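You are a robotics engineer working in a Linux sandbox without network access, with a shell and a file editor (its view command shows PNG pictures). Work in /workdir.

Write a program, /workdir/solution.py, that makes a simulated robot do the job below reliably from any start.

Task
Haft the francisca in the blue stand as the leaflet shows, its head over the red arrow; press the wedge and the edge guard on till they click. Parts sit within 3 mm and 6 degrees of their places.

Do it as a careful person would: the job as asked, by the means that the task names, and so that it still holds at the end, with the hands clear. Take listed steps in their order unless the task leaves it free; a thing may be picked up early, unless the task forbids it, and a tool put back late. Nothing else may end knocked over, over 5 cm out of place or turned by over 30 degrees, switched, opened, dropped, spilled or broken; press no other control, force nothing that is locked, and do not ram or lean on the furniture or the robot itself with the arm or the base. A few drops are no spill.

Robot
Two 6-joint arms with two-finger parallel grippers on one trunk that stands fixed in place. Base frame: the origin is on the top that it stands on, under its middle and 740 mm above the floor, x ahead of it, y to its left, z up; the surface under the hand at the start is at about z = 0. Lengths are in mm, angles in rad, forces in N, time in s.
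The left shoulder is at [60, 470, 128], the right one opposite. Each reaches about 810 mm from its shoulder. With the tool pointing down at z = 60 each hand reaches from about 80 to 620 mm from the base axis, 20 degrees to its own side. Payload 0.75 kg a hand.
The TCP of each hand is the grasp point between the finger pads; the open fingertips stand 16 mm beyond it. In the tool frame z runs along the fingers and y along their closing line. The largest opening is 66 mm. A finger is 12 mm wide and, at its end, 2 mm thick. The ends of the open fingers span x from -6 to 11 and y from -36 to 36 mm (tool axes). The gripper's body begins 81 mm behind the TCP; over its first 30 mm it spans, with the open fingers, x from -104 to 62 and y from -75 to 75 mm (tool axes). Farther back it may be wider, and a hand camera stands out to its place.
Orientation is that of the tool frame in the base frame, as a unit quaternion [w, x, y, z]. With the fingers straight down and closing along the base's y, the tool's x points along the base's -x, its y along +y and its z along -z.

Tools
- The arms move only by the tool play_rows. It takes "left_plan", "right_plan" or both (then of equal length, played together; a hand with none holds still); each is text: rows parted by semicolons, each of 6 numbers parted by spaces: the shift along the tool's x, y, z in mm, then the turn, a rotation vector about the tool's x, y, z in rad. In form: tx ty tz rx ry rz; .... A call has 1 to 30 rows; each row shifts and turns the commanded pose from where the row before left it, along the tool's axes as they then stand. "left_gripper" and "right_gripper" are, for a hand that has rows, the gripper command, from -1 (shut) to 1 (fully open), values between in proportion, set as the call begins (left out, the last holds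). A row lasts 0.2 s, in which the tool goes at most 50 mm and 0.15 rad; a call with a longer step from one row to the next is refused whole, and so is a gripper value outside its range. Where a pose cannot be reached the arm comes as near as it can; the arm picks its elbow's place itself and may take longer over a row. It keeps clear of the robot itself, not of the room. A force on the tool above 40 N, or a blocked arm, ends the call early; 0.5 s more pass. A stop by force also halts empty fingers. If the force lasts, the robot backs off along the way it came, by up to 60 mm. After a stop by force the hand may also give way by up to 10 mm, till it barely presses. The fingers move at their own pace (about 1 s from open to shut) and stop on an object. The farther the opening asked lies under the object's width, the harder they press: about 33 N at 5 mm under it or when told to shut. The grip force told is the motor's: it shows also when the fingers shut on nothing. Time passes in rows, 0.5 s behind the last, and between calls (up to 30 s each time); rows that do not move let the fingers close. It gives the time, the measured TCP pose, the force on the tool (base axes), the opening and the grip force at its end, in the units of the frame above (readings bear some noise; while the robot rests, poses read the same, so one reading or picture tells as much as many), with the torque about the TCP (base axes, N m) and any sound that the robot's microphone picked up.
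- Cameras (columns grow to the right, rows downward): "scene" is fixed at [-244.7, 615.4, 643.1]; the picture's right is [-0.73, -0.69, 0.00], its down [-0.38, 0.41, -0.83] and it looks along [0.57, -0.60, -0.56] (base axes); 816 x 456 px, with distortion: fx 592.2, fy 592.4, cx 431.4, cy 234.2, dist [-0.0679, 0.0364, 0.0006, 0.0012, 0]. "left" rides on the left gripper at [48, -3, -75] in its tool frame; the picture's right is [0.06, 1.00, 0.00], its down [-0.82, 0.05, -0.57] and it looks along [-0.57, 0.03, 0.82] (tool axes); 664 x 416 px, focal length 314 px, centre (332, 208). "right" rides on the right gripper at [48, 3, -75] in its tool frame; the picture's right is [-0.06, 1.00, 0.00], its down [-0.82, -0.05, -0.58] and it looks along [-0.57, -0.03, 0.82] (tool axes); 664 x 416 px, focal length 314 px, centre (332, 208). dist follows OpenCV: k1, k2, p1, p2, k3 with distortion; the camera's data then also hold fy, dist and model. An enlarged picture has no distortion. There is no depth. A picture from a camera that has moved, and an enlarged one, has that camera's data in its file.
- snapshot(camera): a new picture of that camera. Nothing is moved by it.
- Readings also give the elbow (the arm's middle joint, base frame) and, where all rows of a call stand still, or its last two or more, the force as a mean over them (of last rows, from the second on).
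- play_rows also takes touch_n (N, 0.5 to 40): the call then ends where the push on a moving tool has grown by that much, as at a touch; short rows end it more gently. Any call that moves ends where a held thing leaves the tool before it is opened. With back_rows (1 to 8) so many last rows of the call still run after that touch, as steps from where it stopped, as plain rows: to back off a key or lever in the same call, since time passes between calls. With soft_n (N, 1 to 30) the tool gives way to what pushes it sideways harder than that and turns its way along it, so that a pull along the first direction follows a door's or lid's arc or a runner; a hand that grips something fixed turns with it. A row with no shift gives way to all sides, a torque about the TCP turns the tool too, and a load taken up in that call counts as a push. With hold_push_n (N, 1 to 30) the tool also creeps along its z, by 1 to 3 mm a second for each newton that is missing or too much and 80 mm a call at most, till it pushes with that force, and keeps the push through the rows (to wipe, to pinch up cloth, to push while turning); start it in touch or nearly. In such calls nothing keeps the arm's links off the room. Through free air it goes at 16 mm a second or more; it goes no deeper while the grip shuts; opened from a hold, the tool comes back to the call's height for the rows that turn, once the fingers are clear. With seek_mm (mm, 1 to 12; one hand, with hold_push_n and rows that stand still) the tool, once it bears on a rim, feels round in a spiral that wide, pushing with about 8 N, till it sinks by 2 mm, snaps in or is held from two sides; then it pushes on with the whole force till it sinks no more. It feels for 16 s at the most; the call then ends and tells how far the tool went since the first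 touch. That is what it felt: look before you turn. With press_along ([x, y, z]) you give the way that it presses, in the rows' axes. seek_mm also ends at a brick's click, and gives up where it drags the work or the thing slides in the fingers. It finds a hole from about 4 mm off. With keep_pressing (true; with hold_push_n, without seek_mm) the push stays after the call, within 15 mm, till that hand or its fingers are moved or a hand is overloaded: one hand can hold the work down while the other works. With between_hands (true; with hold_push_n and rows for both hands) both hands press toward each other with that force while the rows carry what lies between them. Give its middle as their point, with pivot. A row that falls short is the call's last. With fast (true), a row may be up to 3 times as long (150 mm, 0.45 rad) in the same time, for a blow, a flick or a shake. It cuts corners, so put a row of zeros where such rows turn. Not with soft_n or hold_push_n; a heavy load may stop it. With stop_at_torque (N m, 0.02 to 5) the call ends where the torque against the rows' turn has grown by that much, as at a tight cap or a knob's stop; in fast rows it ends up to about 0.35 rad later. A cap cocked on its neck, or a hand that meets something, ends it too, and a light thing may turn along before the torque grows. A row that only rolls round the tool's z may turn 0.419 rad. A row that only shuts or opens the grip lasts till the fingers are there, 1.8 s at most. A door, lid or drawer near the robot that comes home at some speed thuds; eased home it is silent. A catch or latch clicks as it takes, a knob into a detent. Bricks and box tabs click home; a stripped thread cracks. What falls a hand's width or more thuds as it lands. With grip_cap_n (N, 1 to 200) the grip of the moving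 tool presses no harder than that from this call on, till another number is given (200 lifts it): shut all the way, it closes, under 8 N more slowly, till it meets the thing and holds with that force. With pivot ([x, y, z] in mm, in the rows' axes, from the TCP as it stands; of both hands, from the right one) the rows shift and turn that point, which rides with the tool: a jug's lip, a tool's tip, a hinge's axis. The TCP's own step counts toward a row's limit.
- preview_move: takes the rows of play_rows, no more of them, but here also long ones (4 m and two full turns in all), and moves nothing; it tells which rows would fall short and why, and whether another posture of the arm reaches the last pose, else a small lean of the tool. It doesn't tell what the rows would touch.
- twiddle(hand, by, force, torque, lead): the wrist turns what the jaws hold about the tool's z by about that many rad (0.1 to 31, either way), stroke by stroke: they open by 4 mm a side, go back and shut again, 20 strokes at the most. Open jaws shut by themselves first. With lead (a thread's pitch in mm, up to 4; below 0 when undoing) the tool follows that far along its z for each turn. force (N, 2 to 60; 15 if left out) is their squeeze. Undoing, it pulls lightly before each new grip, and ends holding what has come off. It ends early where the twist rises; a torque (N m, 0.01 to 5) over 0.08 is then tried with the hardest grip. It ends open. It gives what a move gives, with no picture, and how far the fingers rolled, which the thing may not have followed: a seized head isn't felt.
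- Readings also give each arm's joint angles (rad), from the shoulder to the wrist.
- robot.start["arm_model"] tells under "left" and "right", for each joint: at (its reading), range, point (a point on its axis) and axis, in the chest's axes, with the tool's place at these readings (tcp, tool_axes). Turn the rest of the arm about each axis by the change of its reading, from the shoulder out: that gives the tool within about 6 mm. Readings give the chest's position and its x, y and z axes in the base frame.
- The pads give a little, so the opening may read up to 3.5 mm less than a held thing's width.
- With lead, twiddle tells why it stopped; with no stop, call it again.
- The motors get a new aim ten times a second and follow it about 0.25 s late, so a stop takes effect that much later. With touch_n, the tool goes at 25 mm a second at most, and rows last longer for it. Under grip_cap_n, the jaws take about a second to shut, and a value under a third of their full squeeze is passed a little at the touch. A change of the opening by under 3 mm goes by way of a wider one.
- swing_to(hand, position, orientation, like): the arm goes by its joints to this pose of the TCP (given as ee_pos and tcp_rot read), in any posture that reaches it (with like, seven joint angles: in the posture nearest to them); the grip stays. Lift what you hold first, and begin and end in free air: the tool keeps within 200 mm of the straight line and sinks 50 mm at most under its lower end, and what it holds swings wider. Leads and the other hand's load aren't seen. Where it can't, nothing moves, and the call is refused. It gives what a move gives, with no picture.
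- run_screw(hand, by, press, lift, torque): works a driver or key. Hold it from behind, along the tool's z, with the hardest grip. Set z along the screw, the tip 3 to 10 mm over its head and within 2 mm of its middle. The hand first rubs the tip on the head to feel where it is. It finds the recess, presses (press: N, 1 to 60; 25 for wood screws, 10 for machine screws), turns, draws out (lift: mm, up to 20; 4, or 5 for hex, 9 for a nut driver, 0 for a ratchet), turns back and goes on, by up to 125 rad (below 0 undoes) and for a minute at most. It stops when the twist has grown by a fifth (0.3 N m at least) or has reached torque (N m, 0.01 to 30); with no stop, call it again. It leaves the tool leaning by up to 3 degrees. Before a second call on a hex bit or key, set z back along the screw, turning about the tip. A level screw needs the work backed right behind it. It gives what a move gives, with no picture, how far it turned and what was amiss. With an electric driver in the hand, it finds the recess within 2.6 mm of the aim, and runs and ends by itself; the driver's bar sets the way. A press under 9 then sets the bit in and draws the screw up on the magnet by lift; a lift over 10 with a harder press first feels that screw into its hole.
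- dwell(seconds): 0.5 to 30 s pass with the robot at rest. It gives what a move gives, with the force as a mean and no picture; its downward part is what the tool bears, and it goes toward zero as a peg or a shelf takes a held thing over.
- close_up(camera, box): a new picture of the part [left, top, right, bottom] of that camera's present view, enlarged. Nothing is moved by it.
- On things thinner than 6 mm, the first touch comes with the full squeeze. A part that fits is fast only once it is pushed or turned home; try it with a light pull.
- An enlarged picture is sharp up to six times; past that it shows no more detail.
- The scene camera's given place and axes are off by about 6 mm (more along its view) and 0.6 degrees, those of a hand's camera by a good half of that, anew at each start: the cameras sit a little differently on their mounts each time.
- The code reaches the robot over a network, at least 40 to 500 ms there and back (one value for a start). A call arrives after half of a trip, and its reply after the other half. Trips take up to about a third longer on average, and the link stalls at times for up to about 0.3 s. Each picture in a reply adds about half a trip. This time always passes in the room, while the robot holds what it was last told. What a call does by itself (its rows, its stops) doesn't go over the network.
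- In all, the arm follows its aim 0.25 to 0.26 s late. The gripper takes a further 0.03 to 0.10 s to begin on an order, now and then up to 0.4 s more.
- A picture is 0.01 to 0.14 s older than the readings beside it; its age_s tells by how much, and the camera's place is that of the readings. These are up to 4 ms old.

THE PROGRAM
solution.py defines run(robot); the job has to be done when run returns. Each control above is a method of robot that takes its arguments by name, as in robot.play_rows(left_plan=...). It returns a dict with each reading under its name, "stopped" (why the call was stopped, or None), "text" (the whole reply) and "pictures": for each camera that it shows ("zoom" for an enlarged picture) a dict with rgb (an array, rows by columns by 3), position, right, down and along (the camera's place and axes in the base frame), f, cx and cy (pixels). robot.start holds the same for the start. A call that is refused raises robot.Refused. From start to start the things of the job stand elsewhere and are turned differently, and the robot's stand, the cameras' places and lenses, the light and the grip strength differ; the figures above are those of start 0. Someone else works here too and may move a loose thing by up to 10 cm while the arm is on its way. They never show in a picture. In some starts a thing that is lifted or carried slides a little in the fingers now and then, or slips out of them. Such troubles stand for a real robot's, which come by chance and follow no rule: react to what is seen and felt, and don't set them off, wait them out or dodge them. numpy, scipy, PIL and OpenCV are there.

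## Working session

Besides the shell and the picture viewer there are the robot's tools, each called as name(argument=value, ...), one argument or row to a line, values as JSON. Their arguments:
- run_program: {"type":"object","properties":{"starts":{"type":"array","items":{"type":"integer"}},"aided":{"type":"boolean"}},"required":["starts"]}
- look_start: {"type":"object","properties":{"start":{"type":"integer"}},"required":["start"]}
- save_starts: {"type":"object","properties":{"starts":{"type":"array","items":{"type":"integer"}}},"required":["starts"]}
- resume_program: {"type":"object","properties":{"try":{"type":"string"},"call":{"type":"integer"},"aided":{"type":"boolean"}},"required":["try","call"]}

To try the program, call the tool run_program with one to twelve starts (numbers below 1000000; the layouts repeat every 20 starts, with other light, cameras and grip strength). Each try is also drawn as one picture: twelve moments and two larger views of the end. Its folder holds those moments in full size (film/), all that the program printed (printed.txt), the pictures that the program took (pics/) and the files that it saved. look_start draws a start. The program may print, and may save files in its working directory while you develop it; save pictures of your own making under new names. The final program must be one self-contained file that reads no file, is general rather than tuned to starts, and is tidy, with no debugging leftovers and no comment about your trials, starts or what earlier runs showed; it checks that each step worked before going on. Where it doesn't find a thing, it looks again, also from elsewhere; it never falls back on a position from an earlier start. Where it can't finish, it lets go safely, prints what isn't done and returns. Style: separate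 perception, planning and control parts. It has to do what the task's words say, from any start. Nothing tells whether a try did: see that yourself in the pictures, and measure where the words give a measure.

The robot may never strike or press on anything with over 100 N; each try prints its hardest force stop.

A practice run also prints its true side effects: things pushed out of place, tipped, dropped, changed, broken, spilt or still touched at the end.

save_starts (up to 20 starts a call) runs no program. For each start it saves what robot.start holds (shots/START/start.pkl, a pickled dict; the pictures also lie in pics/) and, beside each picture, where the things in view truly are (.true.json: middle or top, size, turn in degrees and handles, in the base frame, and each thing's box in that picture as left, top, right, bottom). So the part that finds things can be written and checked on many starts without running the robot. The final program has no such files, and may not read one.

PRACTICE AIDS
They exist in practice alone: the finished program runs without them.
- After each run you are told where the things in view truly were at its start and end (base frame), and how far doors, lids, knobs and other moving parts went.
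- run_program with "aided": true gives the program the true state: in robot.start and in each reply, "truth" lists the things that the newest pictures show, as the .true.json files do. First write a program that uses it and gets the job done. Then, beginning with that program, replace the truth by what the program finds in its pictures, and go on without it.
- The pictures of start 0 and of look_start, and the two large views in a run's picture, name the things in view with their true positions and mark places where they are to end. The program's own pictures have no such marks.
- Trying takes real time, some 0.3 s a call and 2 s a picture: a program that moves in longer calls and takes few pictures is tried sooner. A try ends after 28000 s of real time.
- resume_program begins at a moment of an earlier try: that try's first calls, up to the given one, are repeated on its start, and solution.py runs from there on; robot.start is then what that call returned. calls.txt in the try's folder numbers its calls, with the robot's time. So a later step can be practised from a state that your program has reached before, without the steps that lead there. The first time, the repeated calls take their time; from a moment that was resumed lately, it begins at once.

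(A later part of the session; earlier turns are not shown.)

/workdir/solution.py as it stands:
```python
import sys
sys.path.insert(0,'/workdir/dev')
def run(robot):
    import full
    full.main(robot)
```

```bash
cd /workdir/dev; ls; wc -l src/*.py; cat miss.json; cat sm.sh; cat build.sh; ls /workdir; ls /workdir/tries 2>/dev/null | tail -8
```

```text
__pycache__
a.txt
b.txt
bp.py
build.sh
colours.pkl
d17.pkl
drop.off.json
drops.py
dump.py
dv.py
e1.py
e10.py
e11.py
e12.py
e13.py
e14.py
e15.py
e16.py
e17.py
e18.py
e19.py
e2.py
e20.py
e21.py
e3.py
e4.py
e40.py
e5.py
e6.py
e7.py
e8.py
e9.py
ex.py
full.py
kin0.py
lag.py
lib.py
log0.py
miss.json
mk.sh
mont.py
ov.py
pb.py
rp.py
shape.py
sm.sh
src
sub.py
t1.py
t10.py
t100.py
t101.py
t11.py
t12.py
t13.py
t14.py
t15.py
t16.py
t17.py
t18.py
t19.py
t2.pkl
t2.py
t20.py
t21.py
t22.py
t23.py
t24.py
t25.py
t26.py
t27.py
t28.py
t29.py
t3.py
t30.py
t31.py
t32.py
t4.pkl
t4.py
t40.py
t41.py
t42.py
t43.py
t44.py
t45.py
t46.py
t5.pkl
t5.py
t50.py
t51.py
t52.py
t53.py
t54.py
t6.py
t60.py
t61.py
t62.py
t63.py
t64.py
t65.py
t66.py
t67.py
t68.py
t69.py
t7.py
t70.py
t71.py
t72.py
t73.py
t74.py
t75.py
t8.py
t80.py
t81.py
t82.py
t83.py
t84.py
t85.py
t86.py
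t87.py
t88.py
t89.py
t9.py
t90.py
t91.py
t92.py
t93.py
t94.py
t95.py
t96.py
t97.py
t98.py
t99.py
vw.py
xp.py
   172 src/a_geom.py
    73 src/b_mesh.py
   184 src/c_models.py
   315 src/d_fit.py
   141 src/d_paint.py
   251 src/e_world.py
    88 src/f_eyes.py
   477 src/f_find.py
   158 src/g_plan.py
   317 src/h_grasp.py
    68 src/i_search.py
   148 src/k_control.py
   111 src/l_survey.py
   387 src/m_handle.py
    84 src/n_job.py
  2974 total
{"0": [["haft", [5, 0, 0]], ["ring", [0, 7, 0]], ["head", [6, 0, 0]], ["wedge", [4, 0, 0]], ["guard", [6, 0, 0]]], "6": [["haft", [0, 6, 0]], ["ring", [7, 0, 0]], ["collar", [5, 0, 0]], ["head", [0, -6, 0]], ["wedge", [0, 6, 0]]], "13": [["grip", [7, 0, 0]], ["collar", [0, -5, 0]], ["head", [0, 6, 0]], ["guard", [-4, 0, 0]]], "1": [["ring", [-6, -5, 0]], ["grip", [0, 8, 0]], ["head", [-4.5, 0, 0]], ["wedge", [-3, 0, 0]], ["guard", [0, 0, 6]]]}#!/bin/bash
# short summary of runs
for d in /workdir/runs/$1*; do echo "== $d"; grep -E "CARRY|FORCED|TROUBLE|LOOSE|inspect|press|Traceback|Error|False short" $d/dev.txt | sed -e 's/ grasp .*call/ call/' -e 's/ t None//' | cut -c1-${2:-130}; done
#!/bin/bash
cat /workdir/dev/src/*.py > /workdir/solution.py
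python -c "import sys; sys.path.insert(0,'/workdir'); import solution; print('ok', len(open('/workdir/solution.py').readlines()))"
dev
pics
runs
shots
solution.py
start0
```

```bash
cd /workdir/dev; cat src/m_handle.py
```

```text
class Handler:
    """Does one carry: picks the part up, takes it to its goal, lets go and checks the outcome."""

    LAG, THIN_BITE = 7.0, 3.0

    def __init__(self, world, eyes, arms, planner, carry):
        self.world, self.eyes, self.arms, self.planner, self.carry = world, eyes, arms, planner, carry
        self.part, self.side, self.arm = carry.part, carry.side, arms[carry.side]
        self.pinch, self.watched, self.likeness, self.heard = carry.grasp, False, np.inf, len(world.sounds)
        self.picks, self.first_width = [(carry.side, carry.part.t @ carry.symmetry @ carry.grasp)], carry.width
        self.twist_unsure = self.part.kind == "haft" and bool(self.part.failed_picks)

    def run(self):
        make_room(self.arms, self.side)
        if self.pick():
            if self.carry.spot is None:
                self.fit()
            else:
                self.set_down()

    def solids(self):
        return self.world.solids([self.part])

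    def lose(self, why):
        self.part.put(self.part.t)
        self.part.known = self.part.examined = False
        raise Trouble("the %s %s" % (self.part.kind, why))

    # Picking up

    def sight(self, view):
        """Measures the part where it lies in a view of the hand's own camera."""
        part, hand, bodies = self.part, self.arm.state.node, self.world.bodies()
        before, guesses = hand.t, nudges(part)
        fit = self.eyes.measure([view], [part], [part.node])
        if likeness(fit, part, bodies) < LEAST_LIKENESS[part.kind] + (0.2 if part.failed_picks else 0.08):
            hand.t = before
            self.eyes.locate_hand(self.side, view)
            before = hand.t
            best_guess([view], part, guesses, bodies)
            fit = self.eyes.measure([view], [part], [part.node])
        if likeness(fit, part, bodies) < LEAST_LIKENESS[part.kind] or fit.support(part) < 0.35:
            hand.t = before
            part.put(guesses[0])
            self.lose("is not where it was thought to be")
        self.eyes.learn(fit)

    def examine(self):
        """Looks at a tube's oval or the wedge's taper, since only these tell how such a part is turned."""
        part = self.part
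        end = max(apply(part.t, np.outer((part.mesh.high[2], part.mesh.low[2]), Z)), key=lambda point: point[2])
        axis = part.t[:3, 0 if part.kind == "wedge" else 2]
        tools = viewpoints(self.arm.state, [end], self.world.solids(), along=axis, ranges=(150, 190, 240))
        self.arm.travel(*tools[:6])
        view = self.eyes.zoom(self.side, apply(part.t, part.mesh.v), 25)
        upright = abs(part.t[2, 2]) > np.cos(DEG)
        part.put(part.t, mm=[3, 3, 0.5 if upright else 2], deg=[0.5, 0.5, 12] if upright else 8)
        best_guess([view], part, lookalikes(part), self.world.bodies())
        self.sight(view)
        part.put(part.t, mm=[2, 2, 0.5 if upright else 2], deg=[0.5, 0.5, 0.8] if upright else 1.5)
        part.examined = True

    def pick(self):
        """Takes the part and lifts it. Returns False where a close look calls for another plan."""
        part, arm, carry = self.part, self.arm, self.carry
        part.relabel(carry.symmetry)
        start, solids = part.t, self.planner.solids_at_turn(part) if carry.spot is None else self.solids()

        def as_planned():
            return (distance(start, part.t)[1] < 20 * DEG
                    and carry.pick_room(part.t, solids)[1] < carry.pick_room(start, solids)[1] + 4)

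        arm.grip(carry.opening)
        if part.kind in (*TUBES, "wedge") and not part.examined:
            self.examine()
            if not as_planned():
                return False
        arm.travel(carry.pick_corners(part.t)[0])
        self.sight(self.eyes.view(self.side))
        if not as_planned():
            return False
        if distance(arm.state.t, carry.pick_corners(part.t)[0])[0] > 6:
            arm.go(carry.pick_corners(part.t)[0])
        arm.go(part.t @ carry.grasp @ pose(-22 * Z))
        self.sight(self.eyes.view(self.side))
        if part.kind == "wedge" and abs(part.t[2, 1]) > 0.9:
            self.pinch = inv(part.t) @ shifted(part.t @ self.pinch, -self.THIN_BITE * Z)
        self.take()
        arm.go(shifted(arm.state.t, (carry.back + 20) * Z), 5.0 if part.kind in PLACES else 10.0, free=False)
        self.check_hold([self.eyes.view(self.side)])
        return True

    def take(self):
        part, arm, carry = self.part, self.arm, self.carry
        tool, part.examined = part.t @ self.pinch, False
        arm.go(tool @ pose(-8 * Z), 10.0)
        arm.go(tool, 6.0)
        arm.settle(tool, 1.2, 2)
        arm.grip(0)
        if part.kind == "haft" and abs(arm.state.width + 1.5 - HAFT_THICKNESS) < 2 < carry.width - HAFT_THICKNESS:
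            self.follow_roll()
        if not max(carry.width - 5, SHUT) < arm.state.width < carry.width + (2 if part.kind in TUBES else 5):
            self.lose("is not between the fingers as it should be")
        arm.state.hold(part)
        carry.grasp, self.first_width = inv(part.node.t), arm.state.width

    def follow_roll(self):
        """Takes the haft to have rolled till the pads hold its flat sides, whichever way round suits its goal better."""
        part, carry, tool, found = self.part, self.carry, self.arm.state.t, []
        for closing in (tool[:3, 1], -tool[:3, 1]):
            t = pose(part.t[:3, 3], turn_onto(part.t[:3, 1], closing) @ part.t[:3, :3])
            carry.grasp, carry.width = inv(t) @ tool, HAFT_THICKNESS
            found.append((carry.place_room(self.solids())[0], t))
        part.put(max(found, key=first)[1])
        self.pinch = inv(part.t) @ tool

    def check_hold(self, views):
        """Finds how the part lies in the fingers, looking farther afield unless it shows as well as before."""
        part, others, single = self.part, self.world.bodies(), len(views) == 1
        score = likeness(Fit(views, [part], [part.node], (5, 2.5, 1.2), others), part, others)
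        if score < (0.7 if single else self.likeness - 0.06):
            score = best_guess(views, part, slips(part, self.arm.state.t), others, favour=0.15 if single else 0.03)
        self.likeness, self.carry.grasp = np.inf if single else score, inv(part.node.t)
        if score < 0.35:
            raise Trouble("the %s cannot be made out in the fingers" % part.kind)

    # Setting down

    def set_down(self):
        """Puts the part on the carry's spot, or on another one if the grasp does not suit that."""
        part, arm, carry = self.part, self.arm, self.carry
        for _ in range(3):
            suits = carry.spot is not None and carry.place_room(self.solids())[0] > LEAST_ROOM
            if not suits and not self.planner.find_spot(carry):
                raise Trouble("there is no spot for the " + part.kind)
            if distance(arm.state.t, carry.tool(carry.hover))[0] < 12:
                break
            arm.travel(carry.tool(carry.hover))
            self.check_hold([self.eyes.view(self.side)])
        arm.go(carry.tool(8), 10.0)
        self.press(4.0, -1, -15)
        self.release()
        part.put(carry.spot, mm=[3, 3, 1], deg=[0.5, 0.5, 3])
        part.moves += 1
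        self.sight(self.eyes.view(self.side))

    def press(self, lag, start, end):
        """Goes on in short steps, toward the goal and past it, till the part lags this far behind, strays or clicks."""
        for short in np.arange(start, end, -4.0):
            self.arm.follow([self.carry.tool(short)], 3.0, free=False)
            reached, off, _ = self.carry.miss()
            if reached - short > lag or off > 8 or self.clicked():
                return

    def clicked(self):
        sounds = [sound for sound in self.world.sounds[self.heard:] if sound in ("snap", "pop")]
        return self.part.kind in CLICKING and sounds[-1:] == ["snap"]

    def release(self):
        with contextlib.suppress(Trouble):
            self.arm.relax()
        self.arm.state.let_go()
        self.back_off(max(self.arm.state.width, self.carry.width - 1) + 11)

    def back_off(self, opening):
        self.arm.grip(opening)
        self.arm.go(self.arm.state.t @ pose(-self.carry.back * Z), 12.0)

    # Fitting

    def watch(self, across=None):
        """Brings the other hand's camera to where it sees the part's way in from another side."""
        other = self.arms[OTHER[self.side]]
        with contextlib.suppress(Trouble):
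            other.travel(*watch_tools(other.state, self.carry, self.solids(), across)[:6])
            self.watched = True
            self.eyes.locate_hand(other.side, self.eyes.view(other.side))

    def views(self, points):
        """The hand's own view, and enlarged ones of these points from the watching hand and the scene camera."""
        cameras = [OTHER[self.side]] * self.watched + ["scene"]
        return [self.eyes.view(self.side)] + [self.eyes.zoom(camera, points, 30) for camera in cameras]

    def measure(self, gate):
        """Measures the part in the fingers against the things that it goes on."""
        part, carry, bases = self.part, self.carry, self.world.fitted_parts()
        points = np.vstack([carry.mouth(carry.goal(gate + d)) for d in (-20, 30)])
        views, nodes = self.views(points), [body.node for body in [part] + bases]
        if part.kind in OVALS and (self.twist_unsure or self.first_width - self.arm.state.width > 1.2):
            part.doubt_twist(15)
        elif part.kind in TUBES:
            part.doubt_twist(3.5)
        self.eyes.measure(views, bases, [])
        self.check_hold(views[:2])
        fit = self.eyes.measure(views, [part] + bases, nodes)
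        blind = blind_line(fit, views, part, bases + self.world.fixtures, points.mean(0), carry.out)
        if blind is not None and self.watched:
            views[1:] = [view.freeze(Node(view.t, 1.5, 0.3)) for view in views[1:]]
            self.watch(blind)
            views.append(self.eyes.zoom(OTHER[self.side], points, 30))
            self.eyes.measure(views, bases, [])
            fit = self.eyes.measure(views, [part] + bases, nodes)
        self.eyes.learn(fit)
        if part.kind == "guard" and spine_evidence(part, views[1:2]) < -0.5:
            part.relabel(HALF_TURNS[2])
        carry.grasp = inv(part.node.t)
        self.check_room()

    def check_room(self):
        if self.carry.choose_lean(self.solids()) < 1:
            raise Trouble("the %s does not lie in the fingers as it should" % self.part.kind)

    def align(self, gate):
        """Holds the part just before an opening, and corrects it till it is seen to be in line."""
        carry = self.carry
        for _ in range(4):
            tool = carry.tool(gate + 14)
            self.arm.go(tool, 8.0)
            self.measure(gate)
            shift, turn = distance(tool, carry.tool(gate + 14))
            if shift < 3 and turn < 3 * DEG:
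                break
        for count, short in enumerate((9, 5, 12, 8, 4, 10, 6, 3)):
            _, off, turn = carry.miss()
            if off < 1.0 + 0.2 * count and turn < (2 + 0.3 * count) * DEG:
                return
            self.arm.go(carry.tool(gate + short), 5.0)
        raise Trouble("the %s cannot be brought in line" % self.part.kind)

    def advance(self, end, speed):
        """Moves the part along its way in, and tells whether it got to the end."""
        carry = self.carry
        for _ in range(10):
            short = max(carry.miss()[0] - 40, end)
            self.arm.go(carry.tool(short), speed, free=False)
            if carry.miss()[0] - short > self.LAG and not self.work_loose(max(carry.miss()[0] - self.LAG - 4, end)):
                return False
            if short == end and carry.miss()[0] - end <= self.LAG:
                return True
        return False

    def work_loose(self, short):
        """Circles a part that has caught under a light push, an oval also twisted either way, till it gets there."""
        part, carry = self.part, self.carry
        circle = turn_onto(Z, carry.out) @ rot_z(np.arange(17) * np.pi / 4) @ X * np.r_[np.linspace(1.5, 4, 16), 0][:, None]
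        for twist in (0, 6, -12, 6) if part.kind in OVALS else (0,):
            part.node.t = part.node.prior = part.node.t @ pose(rot=rot_z(twist * DEG))
            carry.grasp = inv(part.node.t)
            self.arm.follow(shifted(carry.tool(short), circle), 1.5, free=False)
            if carry.miss()[0] - short <= self.LAG:
                return True
        self.twist_unsure = True
        return False

    def head_slides_on(self, gate):
        """Watches the head go over the haft's tip, since it swivels in the fingers too easily for a catch to be felt."""
        for depth in (12, 27):
            self.measure(gate)
            short, off, turn = self.carry.miss()
            if short > gate - depth + self.LAG or off > 6 or turn > 8 * DEG:
                return False
            if depth < 27 and not self.advance(gate - 27, 4.0):
                return False
        return True

    def enter(self):
        """Threads the part through its openings, and tells whether it got to just short of its seat."""
        for gate in self.carry.gates:
            if gate != self.carry.gates[0] and not self.advance(gate + 22, 12.0):
                return False
            for _ in range(3):
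                self.align(gate)
                if self.advance(max(gate - 12, 10), 4.0) and (self.part.kind != "head" or self.head_slides_on(gate)):
                    break
            else:
                return False
        return self.part.kind in CLICKING or self.advance(7, 12.0)

    def withdraw(self):
        short, off, _ = self.carry.miss()
        if short < self.carry.hover - 10 and off < 15:
            self.arm.go(shifted(self.arm.state.t, (self.carry.hover - short) * self.carry.out), 8.0, free=False)

    def press_home(self, effort):
        """Presses the part onto its seat, and tells whether it got there."""
        if self.part.kind in CLICKING:
            self.press(16 + 8 * effort, -1, -45)
            return self.clicked()
        self.press(4 + 4 * effort, -1, -25)
        return True

    def straighten(self):
        """Swings the head to where it belongs, by the guard that is fast on it."""
        head = self.part.base
        if self.part.kind == "guard" and abs(head.twist()) > 1.5 * DEG:
            head.node.t = head.node.prior = head.node.t @ pose(rot=rot_z(-head.twist()))
            self.arm.go(self.carry.tool(0), 4.0, free=False)

    def inspect(self):
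        """Measures the part on its base, and tells whether it is there at all."""
        part, bodies = self.part, [self.part] + self.world.fitted_parts()
        views = self.views(apply(part.seat(), part.mesh.v[part.mesh.v[:, 2] < 100]))
        part.mount()
        self.eyes.measure(views, bodies[1:], [])
        best_guess(views, part, misfits(part), bodies, favour=0.12 if part.kind == "haft" else 0.05)
        if part.kind == "guard":
            part.base.node.t = part.base.node.t @ part.node.prior @ inv(part.home)
            part.mount()
        fit = self.eyes.measure(views, bodies, [body.node for body in bodies])
        if likeness(fit, part, bodies) > LEAST_LIKENESS[part.kind]:
            self.eyes.learn(fit)
            return True
        part.mount()
        return self.clicked()

    def sits(self, leeway):
        part, short = self.part, self.carry.miss()[0]
        if part.kind in CLICKING:
            return self.clicked() and (part.kind == "wedge" or abs(part.base.twist()) < (2.5 + leeway) * DEG)
        return abs(short) < 2 + leeway / 2 and abs(part.twist()) < ((4 if part.kind in TUBES else 2.5) + leeway) * DEG

    def verify(self):
        """Checks that the part sits as it should, and takes it again to set it right if it does not."""
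        part, carry = self.part, self.carry
        for count in range(4):
            if not self.inspect():
                self.lose("is not to be seen in its place")
            if self.sits(count):
                return part.accept()
            if count < 3:
                self.arm.travel(part.t @ self.pinch @ pose(-carry.back * Z))
                self.take()
                if not self.clicked():
                    self.arm.go(carry.tool(max(carry.miss()[0], 0) + 4), 4.0, free=False)
                    self.advance(5, 6.0)
                    self.press_home(count + 1)
                self.straighten()
                self.release()
        part.fitted = self.clicked()
        raise Trouble("the %s does not go home" % part.kind)

    def fit(self):
        self.check_room()
        self.withdraw()
        self.arm.travel(self.carry.tool(self.carry.hover))
        self.watch()
        for effort in range(3):
            if self.enter() and self.press_home(effort) or self.carry.threaded():
                self.straighten()
                self.release()
                return self.verify()
        raise Trouble("the %s catches on its way in" % self.part.kind)

    # After trouble

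    def recover(self):
        """Leaves the hand empty and clear, with the part put down, fitted after all, or noted as missing."""
        part, arm, carry = self.part, self.arm, self.carry
        part.failed_picks += self.picks
        self.picks = []
        if arm.state.held:
            arm.grip(0)
        if arm.state.held and arm.state.width >= SHUT and not self.clicked() and not carry.threaded():
            if carry.spot is None:
                self.withdraw()
            make_room(self.arms, self.side)
            self.set_down()
        elif arm.state.held:
            in_line = carry.spot is None and carry.miss()[1] < 15
            self.release()
            part.known = False
            if in_line:
                self.verify()
        elif distance(arm.state.t, part.t @ self.pinch)[0] < carry.back - 10:
            self.back_off(carry.opening)

    def abandon(self):
        """As a last resort, lowers the part straight down till it rests on something and lets go."""
        part, height = self.part, apply(self.part.t, self.part.mesh.v)[:, 2].min()
        if self.arm.state.held:
            self.carry.spot = shifted(part.t, -height * Z)
            with contextlib.suppress(Trouble):
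                self.press(4.0, height, -15)
            self.release()
            part.known = False
```

```bash
cd /workdir/dev; cat src/h_grasp.py src/n_job.py
```

```text
LEAST_ROOM = 2.0


def pinches(kind):
    """Where the pads may hold a part: point, closing direction, width, how deep in the jaws, cost."""
    if kind == "head":
        return ([((x, 0, z), Y, 17.9 - 0.124 * x, deep, ((x - 44) / 9) ** 2 + (z - 28) / 12 + (6 - deep) / 10)
                 for x in (44, 50, 56) for z in (28, 33) for deep in (0, 3, 6)]
                + [(NECK[:3, 3], NECK[:3, 2], 26, deep, 0.5 - deep / 3) for deep in (-4, -2, 0)])
    if kind == "wedge":
        return ([((x, 0, 37), Y, 6.3, deep, 1.5 + abs(x) / 4) for x, deep in ((0, 0), (5, -3), (-5, -3))]
                + [((0, y, 36), X, 20, deep, 1.0 - deep / 8) for y in (-4, 0, 4) for deep in (-5, 0)])
    if kind == "guard":
        return ([((x, 0, z), Y, 14.8, 0, abs(x) / 15 + z / 10) for x in (-20, 0, 20) for z in (0, 5)]
                + [((x, y, 0), Z, 27.6, 0, 2.0 + abs(x) / 15) for x in (-20, 0, 20) for y in (-4, 4)])
    a, b = MESHES[kind].high[:2] if kind != "haft" else (15, 10.9)
    spots = {"haft": [(z, deep, abs(z - 150) / 40 + cost) for z in (90, 120, 150, 180, 228)
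                      for deep, cost in ((8, 0), (2, 0.6), (-3, 3))],
             "ring": [(s * z, deep, cost) for z, deep, cost in ((4.3, 1, 0), (4.5, 0, 0.8), (5.8, 0, 2.5)) for s in (1, -1)],
             "collar": [(z, deep, abs(z) / 12 + (2 - deep) / 2) for z in (-9, -3, 3, 9) for deep in (2, -1)],
             "grip": [(z, deep, abs(z) / 30 + (5 - deep) / 5) for z in (-36, -18, 0, 18, 36) for deep in (5, 0)]}[kind]
    rolling = {"haft": 8.0, "ring": 0.0}.get(kind, 3.0)
    return [((0, 0, z), rot_z(turn)[:, 0], 2 * np.hypot(a * np.cos(turn), b * np.sin(turn)), deep,
             cost + rolling * np.sin(2 * turn) ** 6 + 0.8 * np.sin(2 * turn) ** 2 + 0.2 * np.cos(turn) ** 2)
            for turn in np.arange(12) * 15 * DEG for z, deep, cost in spots]


@functools.cache
def grasps(kind):
    """Tool poses in a part's frame at which it can be held, with their widths and costs."""
    quarter = np.array([0, 12, 24, 34, 45, 55, 68, 80] + [37] * (kind == "ring"))
    angles = np.unique(np.r_[quarter, 180 - quarter, 180 + quarter, 360 - quarter, 90, 270] % 360) * DEG
    tools, widths, costs = [], [], []
    for point, closing, width, deep, cost in pinches(kind):
        for y in (closing, -closing):
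            x = Z if abs(y[2]) < 0.9 else unit(X - y[0] * y)
            tools.append(pose(point, np.c_[x, y, cross(x, y)] @ rot_y(angles)) @ pose(deep * Z - PAD))
            widths += [width] * len(angles)
            costs += [cost] * len(angles)
    tools, widths, costs = np.vstack(tools), np.array(widths), np.array(costs)
    fits = hand_clearance(tools, widths + 7, SOLIDS[kind]) > 1.5
    outline = PART_POINTS[kind]
    if kind == "head":
        outline = np.vstack([MESHES[kind].v, np.linspace((96, 0, 69.8), (116.5, 0, 80.2), 8)])
        costs = costs + 3 * np.maximum(tools[:, 2, 2] + 0.7, 0)     # it swivels in fingers that lie level
    fits &= clearance(apply(inv(tools), outline), [FINGER_RAIL, *GRIPPER_SOLIDS]) > 2
    return tools[fits], widths[fits], costs[fits]


def crowding(room):
    """The cost of working with this much room."""
    return np.where(room < LEAST_ROOM, np.inf, np.maximum(18 - room, 0) / 6 + np.maximum(6 - room, 0) * 1.5)


def awkwardness(q):
    return np.where(joint_room(q) < 0, np.inf, np.maximum(0.25 - joint_room(q), 0) * 4)


def screen(side, tools, opening, solids):
    """The cost of each tool pose taken by itself."""
    cost = awkwardness(inverse(side, tools))
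    able = np.isfinite(cost)
    if able.any():
        cost[able] += crowding(hand_clearance(tools[able], opening[able], solids, True))
    return cost


def way_room(side, corners, opening, solids):
    """The least room on the tool's straight ways from corner to corner, and their cost."""
    q = inverse(side, np.vstack([line(a, b, 12) for a, b in zip(corners, corners[1:])]))
    room = arm_clearance(side, q, opening, solids, fine=True).min() if smooth(q) else -FAR
    return room, awkwardness(q).max() + crowding(room)


class Carry:
    """A hand, its grasp of a part (as turned by one of its symmetries) and the goal: a spot, or else its seat."""

    def __init__(self, part, spot, side=None, symmetry=None, grasp=None, width=0.0):
        self.part, self.spot, self.side, self.symmetry, self.grasp, self.width = part, spot, side, symmetry, grasp, width
        self.opening, self.back, self.lean, self.cost = OPEN, 0.0, pose(), np.inf

    @property
    def gates(self):
        return self.part.gates if self.spot is None else []

    @property
    def hover(self):
        return (self.gates or [10.0])[0] + 30

    @property
    def out(self):
        """The direction from which the part comes to its goal."""
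        return self.goal(1)[:3, 3] - self.goal(0)[:3, 3]

    def goal(self, short):
        """The part's pose this far short of its goal."""
        return self.part.seat(short) if self.spot is None else shifted(self.spot, short * Z)

    def tool(self, short):
        return self.goal(short) @ (self.lean if short < min(self.gates, default=0) - 15 else pose()) @ self.grasp

    def mouth(self, t):
        """Points of the part's leading end, for a pose of it."""
        return apply(t, [(x, 0, self.part.mesh.low[2]) for x in ((-40, 40) if self.part.kind == "guard" else (0,))])

    def miss(self):
        """How far the part is short of its goal, how far its leading end is off the way there, and its turn."""
        goal, out = self.goal(0), self.out
        shifts = self.mouth(self.part.t) - self.mouth(goal)
        return shifts.mean(0) @ out, np.linalg.norm(cross(shifts, out), axis=1).max(), distance(goal, self.part.t)[1]

    def threaded(self):
        """Whether the part is so far on or in the haft that it stays there, and is better taken anew than drawn back."""
        short, off, _ = self.miss()
        depth, play = (12, 5) if self.part.kind == "wedge" else (18, 10)
        return self.part.kind not in ("haft", "guard") and self.spot is None and short < self.gates[-1] - depth and off < play

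    def pick_corners(self, start):
        tool = start @ self.grasp
        return [tool @ pose(-self.back * Z), tool, shifted(tool, (self.back + 20) * Z)]

    def place_corners(self, short=0.0):
        return [self.tool(self.hover), self.tool(max(min(self.gates, default=0) - 16, short)), self.tool(short),
                self.tool(short) @ pose(-self.back * Z)]

    def pick_room(self, start, solids):
        """The room and cost of the pick, which should begin well clear of the part itself."""
        corners = self.pick_corners(start)
        room, cost = way_room(self.side, corners, self.opening, solids)
        return room, cost + max(13 - hand_clearance(corners[0], self.opening, self.part.solids(start)), 0) / 2

    def place_room(self, solids, short=0.0):
        return way_room(self.side, self.place_corners(short), self.width + 10, solids)

    def choose_approach(self, start, solids):
        """Settles how wide the hand opens and from how far it comes. Returns the cost of the whole carry."""
        found = [(np.inf, 0.0, OPEN)]
        for self.back, cost in ((50.0, 0.0), (28.0, 1.0)):
            cost += self.place_room(solids)[1] if min(found)[0] > 3 else np.inf
            for self.opening, extra in ((self.width + 22, 0.0), (self.width + 11, 0.7)) if cost < np.inf else ():
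                found.append((cost + extra + self.pick_room(start, solids)[1], self.back, self.opening))
        cost, self.back, self.opening = min(found)
        return cost

    def choose_lean(self, solids):
        """Lets a ring lean within its play where that gives the hand more room. Returns the room that must be had."""
        found, short = [], 8.0 * (self.part.kind == "wedge")
        for angle in (0, 2, -2, 4, -4) if self.part.kind == "ring" and self.gates else (0,):
            self.lean = pose(rot=exp_rot(self.grasp[:3, 1] * angle * DEG))
            room = self.place_room(solids, short)[0]
            found.append((min(room, 12) - abs(angle) / 2, room, self.lean))
        _, room, self.lean = max(found, key=first)
        return room


def distrust(part, side, tools):
    """The cost of picking a part up much as in a carry that has failed."""
    return sum(1.5 * ((tools[..., :3, :3] * tool[:3, :3]).sum((-2, -1)) > 2.85)
               * (np.linalg.norm(tools[..., :3, 3] - tool[:3, 3], axis=-1) < 35)
               for hand, tool in part.failed_picks if hand == side)


def plan_carry(part, start, spot, solids, limit=np.inf):
    """The best hand and grasp that pick a part up at start and take it to a spot or its seat, or None."""
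    (tools, widths, costs), options, blank = grasps(part.kind), [], Carry(part, spot)
    for side in HANDS:
        picks = costs + awkwardness(inverse(side, start @ tools)) + distrust(part, side, start @ tools)
        able = np.nonzero((picks < limit) & ((start @ tools)[:, 2, 2] < -0.1))[0]
        picks[able] += screen(side, start @ tools[able], widths[able] + 10, solids)
        able = able[picks[able] < limit]
        for symmetry in SYMMETRIES[part.kind]:
            holds = symmetry @ tools[able]
            cost = picks[able] + screen(side, blank.goal(0) @ holds, widths[able] + 10, solids)
            cost += awkwardness(inverse(side, blank.goal(blank.hover) @ holds))
            options += [(c, side, symmetry, i) for c, i in zip(cost, able) if c < limit]
    best = None
    for rough, side, symmetry, i in sorted(options, key=first)[:60]:
        if best and rough > best.cost + 0.5:
            break
        carry = Carry(part, spot, side, symmetry, symmetry @ tools[i], widths[i])
        carry.cost = costs[i] + distrust(part, side, start @ tools[i]) + carry.choose_approach(start @ symmetry, solids)
        if carry.cost < (best.cost if best else limit):
            best = carry
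    return best


class Planner:
    """Chooses the next thing to carry: a part to its seat, or one that is awkward or in the way to a better spot."""

    EASY = 5.5
    STAGES = {"haft": [LYING], "ring": [UPRIGHT], "grip": [UPRIGHT], "collar": [UPRIGHT],
              "head": [LYING, LYING.T], "wedge": [LYING], "guard": [UPRIGHT, ON_END]}

    def __init__(self, world):
        self.world = world

    def later(self, part):
        return self.world.parts[self.world.parts.index(part) + 1:]

    def solids_at_turn(self, part, but=None):
        """The solids as they will stand when a part's turn has come."""
        earlier = self.world.parts[:self.world.parts.index(part)]
        return (self.world.fixed_solids() + [s for p in earlier for s in p.solids(p.t if p.fitted else p.seat())]
                + [s for p in self.later(part) if p is not but for s in p.solids()])

    def direct(self, part, start=None, but=None, limit=np.inf):
        return plan_carry(part, part.t if start is None else start, None, self.solids_at_turn(part, but), limit)

    def blockers(self, part):
        """The later parts that lie on a part or on its way into its seat."""
        poses = [*shifted(part.t, np.outer(np.arange(8, 70, 8), Z)), *line(part.seat(part.gates[0] + 30), part.seat())]
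        points = apply(np.array(poses), PART_POINTS[part.kind]).reshape(-1, 3)
        return [other for other in self.later(part) if other.kind not in PLACES and clearance(points, other.solids()) < 3]

    def spots(self, part, solids):
        """Some free spots of the table within easy reach, those near the part first."""
        world, grid = self.world, spread(40, 560, -440, 440, 25, 27, 45)
        room = distances(grid, solids, 110.0)
        reach = np.min([np.abs(np.linalg.norm(grid - SHOULDER[side], axis=1) - 400) for side in HANDS], 0)
        merit = np.minimum(room, 60 + part.mesh.radius) - np.maximum(reach - 50, 0) / 2 - np.linalg.norm(grid - part.t[:3, 3], axis=1) / 30
        able = (room > 30) & (world.ground(grid) == 0) & (np.linalg.norm(grid - world.stand.t[:3, 3], axis=1) > 140)
        found = []
        for spot in grid[able][np.argsort(-merit[able])]:
            if len(found) < 8 and all(np.linalg.norm(spot - other) > 80 for other in found):
                found.append(spot * [1, 1, 0])
        return found

    def set_downs(self, part, rests):
        """Poses in which a part can be set down on the table."""
        yaws = np.array([0, 90, 45, 135, 180, 270, 225, 315])[:8 if part.kind in PLACES else 4] * DEG
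        solids = [solid for solid in self.world.solids([part]) if solid is not TABLE]
        for spot, rest, yaw in itertools.product(self.spots(part, solids), rests, yaws):
            rot = rot_z(yaw) @ rest
            t = pose(spot - rot @ part.mesh.middle * [1, 1, 0] - (part.mesh.v @ rot[2]).min() * Z, rot)
            points = apply(t, PART_POINTS[part.kind])
            if clearance(points, solids) > 10 and points[:, 0].min() > -20:
                yield t

    def staging(self, part, limit=np.inf):
        """The carry to a spot from which the part is easiest to fit, if both moves cost less than limit."""
        best, solids = None, self.world.solids([part])
        for count, spot in enumerate(self.set_downs(part, self.STAGES[part.kind])):
            carry = plan_carry(part, part.t, spot, solids, limit)
            onward = carry and self.direct(part, spot, limit=limit)
            if onward:
                best, limit = carry, max(carry.cost, onward.cost)
            if best and limit < self.EASY - 2.5 + count / 8:
                break
        return best

    def find_spot(self, carry):
        """Gives a carry a spot that suits the grasp as it is: in a steady pose, or else as the part is held."""
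        part, solids = carry.part, self.world.solids([carry.part])
        steady = [rest @ symmetry[:3, :3] for rest in self.STAGES[part.kind] for symmetry in SYMMETRIES[part.kind]]
        for rests, drop in ((steady, 0), (steady, 6), ([part.t[:3, :3]], 0), (steady, 14), ([part.t[:3, :3]], 14)):
            for spot in self.set_downs(part, rests):
                carry.spot = shifted(spot, drop * Z)
                if carry.place_room(solids)[0] > 5:
                    return True
        return False

    def choose_ring(self, part):
        """Gives the first of the rings' seats to the ring that is easier to fit there."""
        for other in self.later(part):
            if other.kind == part.kind:
                costs = [self.direct(part, t, other) for t in (part.t, other.t)]
                if costs[1] and (not costs[0] or costs[1].cost < costs[0].cost - 0.5):
                    part.trade_places(other)

    def next_carry(self, part):
        """The carry that brings a part nearer to its seat, or None."""
        direct, blockers = self.direct(part), self.blockers(part)
        cost = direct.cost if direct else np.inf
        if cost < self.EASY and not blockers:
            return direct
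        near = [other for other in self.later(part) if other.kind not in PLACES and other not in blockers
                and min(clearance(t[None, :3, 3], other.solids(), 200.0) for t in (part.t, part.seat())) < 160]
        blockers += [other for other in near if self.direct(part, but=other, limit=cost - 1.5)]
        for other in blockers + [part] + (near if direct is None else []):
            carry = other.moves < (2 if direct or other in near else 4) and self.staging(other, cost - 1 if other is part else np.inf)
            if carry:
                return carry
        return direct


def camera_tools(arm, target, ranges, pitches, headings):
    """Tool poses from which a hand's camera has the target a little above the finger tips' line."""
    rots = tool_rot(*np.array(list(itertools.product(headings, pitches))).T)
    sight = arm.mount.t[:3, :3] @ unit([0, -0.2, 1])
    return np.vstack([pose(target - rots @ (arm.mount.t[:3, 3] + r * sight), rots) for r in ranges])


def viewpoints(arm, sights, solids, across=None, along=None, rise=0.0, ranges=(190, 240, 300)):
    """Tool poses for looking at some points, best first: clear, across or along a line, and from high enough."""
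    target, side = np.mean(sights, 0), arm.side
    tools = camera_tools(arm, target, ranges, np.arange(35, 101, 13) * DEG, np.arange(-180, 180, 15) * DEG)
    q = inverse(side, tools)
    tools, q = tools[joint_room(q) > 0.05], q[joint_room(q) > 0.05]
    if not len(q):
        return []
    room = arm_clearance(side, q, OPEN, solids)
    tools, q, room = tools[room > 18], q[room > 18], room[room > 18]
    if not len(q):
        return []
    eyes = (tools @ arm.mount.t)[:, :3, 3]
    rays = np.array(sights)[None] - eyes[:, None]
    between = eyes[:, None, None] + rays[:, :, None] * np.linspace(0.2, 0.85, 14)[:, None]
    spans = np.linalg.norm(target - eyes, axis=1)
    cost = 4 * (clearance(between, [solid for solid in solids if solid is not UNSEEN_THINGS]) < 3).mean(1)
    cost += (FAR - room) / 12 + spans / 300 + awkwardness(q) + 0.1 * np.abs(q - arm.posture).sum(1)
    cost += 6 * np.maximum(rise - (eyes - target)[:, 2] / spans, 0) * (rise > 0)
    for direction, weight in ((across, 3), (along, -4)):
        if direction is not None:
            cost += weight * ((target - eyes) @ unit(direction) / spans) ** 2
    return list(tools[np.argsort(cost)])


# ======================================================================================
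# The job
# ======================================================================================

class Job:
    """Takes the parts in the leaflet's order, till all are fitted or the troubles are too many."""

    MOST_CARRIES, MOST_TROUBLES, MOST_REPEATS = 40, 20, 5

    def __init__(self, robot):
        reading = robot.dwell(seconds=1.0)
        pictures = {side: robot.snapshot(camera=side)["pictures"][side] for side in HANDS}
        self.world = world = World(reading, {**pictures, "scene": robot.start["pictures"]["scene"]})
        self.eyes, self.arms = Eyes(robot, world), {side: Arm(robot, world, side) for side in HANDS}
        self.survey, self.planner = Survey(world, self.eyes, self.arms), Planner(world)
        self.prepared, self.troubles = False, collections.Counter()
        for side in HANDS:
            self.eyes.find_mount(side, self.eyes.view(side, pictures[side]))

    def pending(self):
        return [part for part in self.world.parts if not part.fitted]

    def attempt(self, action):
        """Does a step, and tells whether it worked. Whatever goes wrong, the robot must still be made safe."""
        try:
            action()
        except Exception as trouble:
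            print("Trouble:", trouble)
            self.troubles[str(trouble)] += 1
            return False
        return True

    def next_carry(self):
        """At first the moves that clear the way for any part, then those for the part whose turn it is."""
        for part in [] if self.prepared else self.pending():
            self.planner.choose_ring(part)
            carry = self.planner.next_carry(part)
            if carry and carry.spot is not None:
                return carry
        self.prepared, part = True, self.pending()[0]
        self.planner.choose_ring(part)
        for self.world.keep_outs in (WIDE_KEEP_OUTS, TIGHT_KEEP_OUTS):
            carry = self.planner.next_carry(part)
            if carry:
                return carry
        part.known = False
        raise Trouble("no hand can take the %s from where it lies" % part.kind)

    def advance(self):
        """Finds what is missing and does one carry, which ends with empty hands."""
        if not self.survey.calibrated:
            self.survey.explore()
        for part in self.pending():
            if not part.known:
                self.survey.find_again(part)
        carry = self.next_carry()
        self.survey.remember(carry.part)
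        handler = Handler(self.world, self.eyes, self.arms, self.planner, carry)
        for action in (handler.run, handler.recover, handler.recover, handler.abandon):
            if self.attempt(action):
                break

    def assemble(self):
        for _ in range(self.MOST_CARRIES):
            counts = self.troubles.values()
            if not self.pending() or sum(counts) >= self.MOST_TROUBLES or max(counts, default=0) >= self.MOST_REPEATS:
                break
            self.attempt(self.advance)

    def finish(self):
        """Takes the hands away and tells what is left to do."""
        for side in HANDS:
            self.attempt(functools.partial(make_room, self.arms, side))
        left = [part.kind for part in self.world.parts
                if not part.fitted or part.kind in ("haft", "head") and abs(part.twist()) > 6 * DEG]
        print("Not done: " + ", ".join(left) if left else "The francisca is hafted.")


def run(robot):
    job = Job(robot)
    job.assemble()
    job.finish()
```

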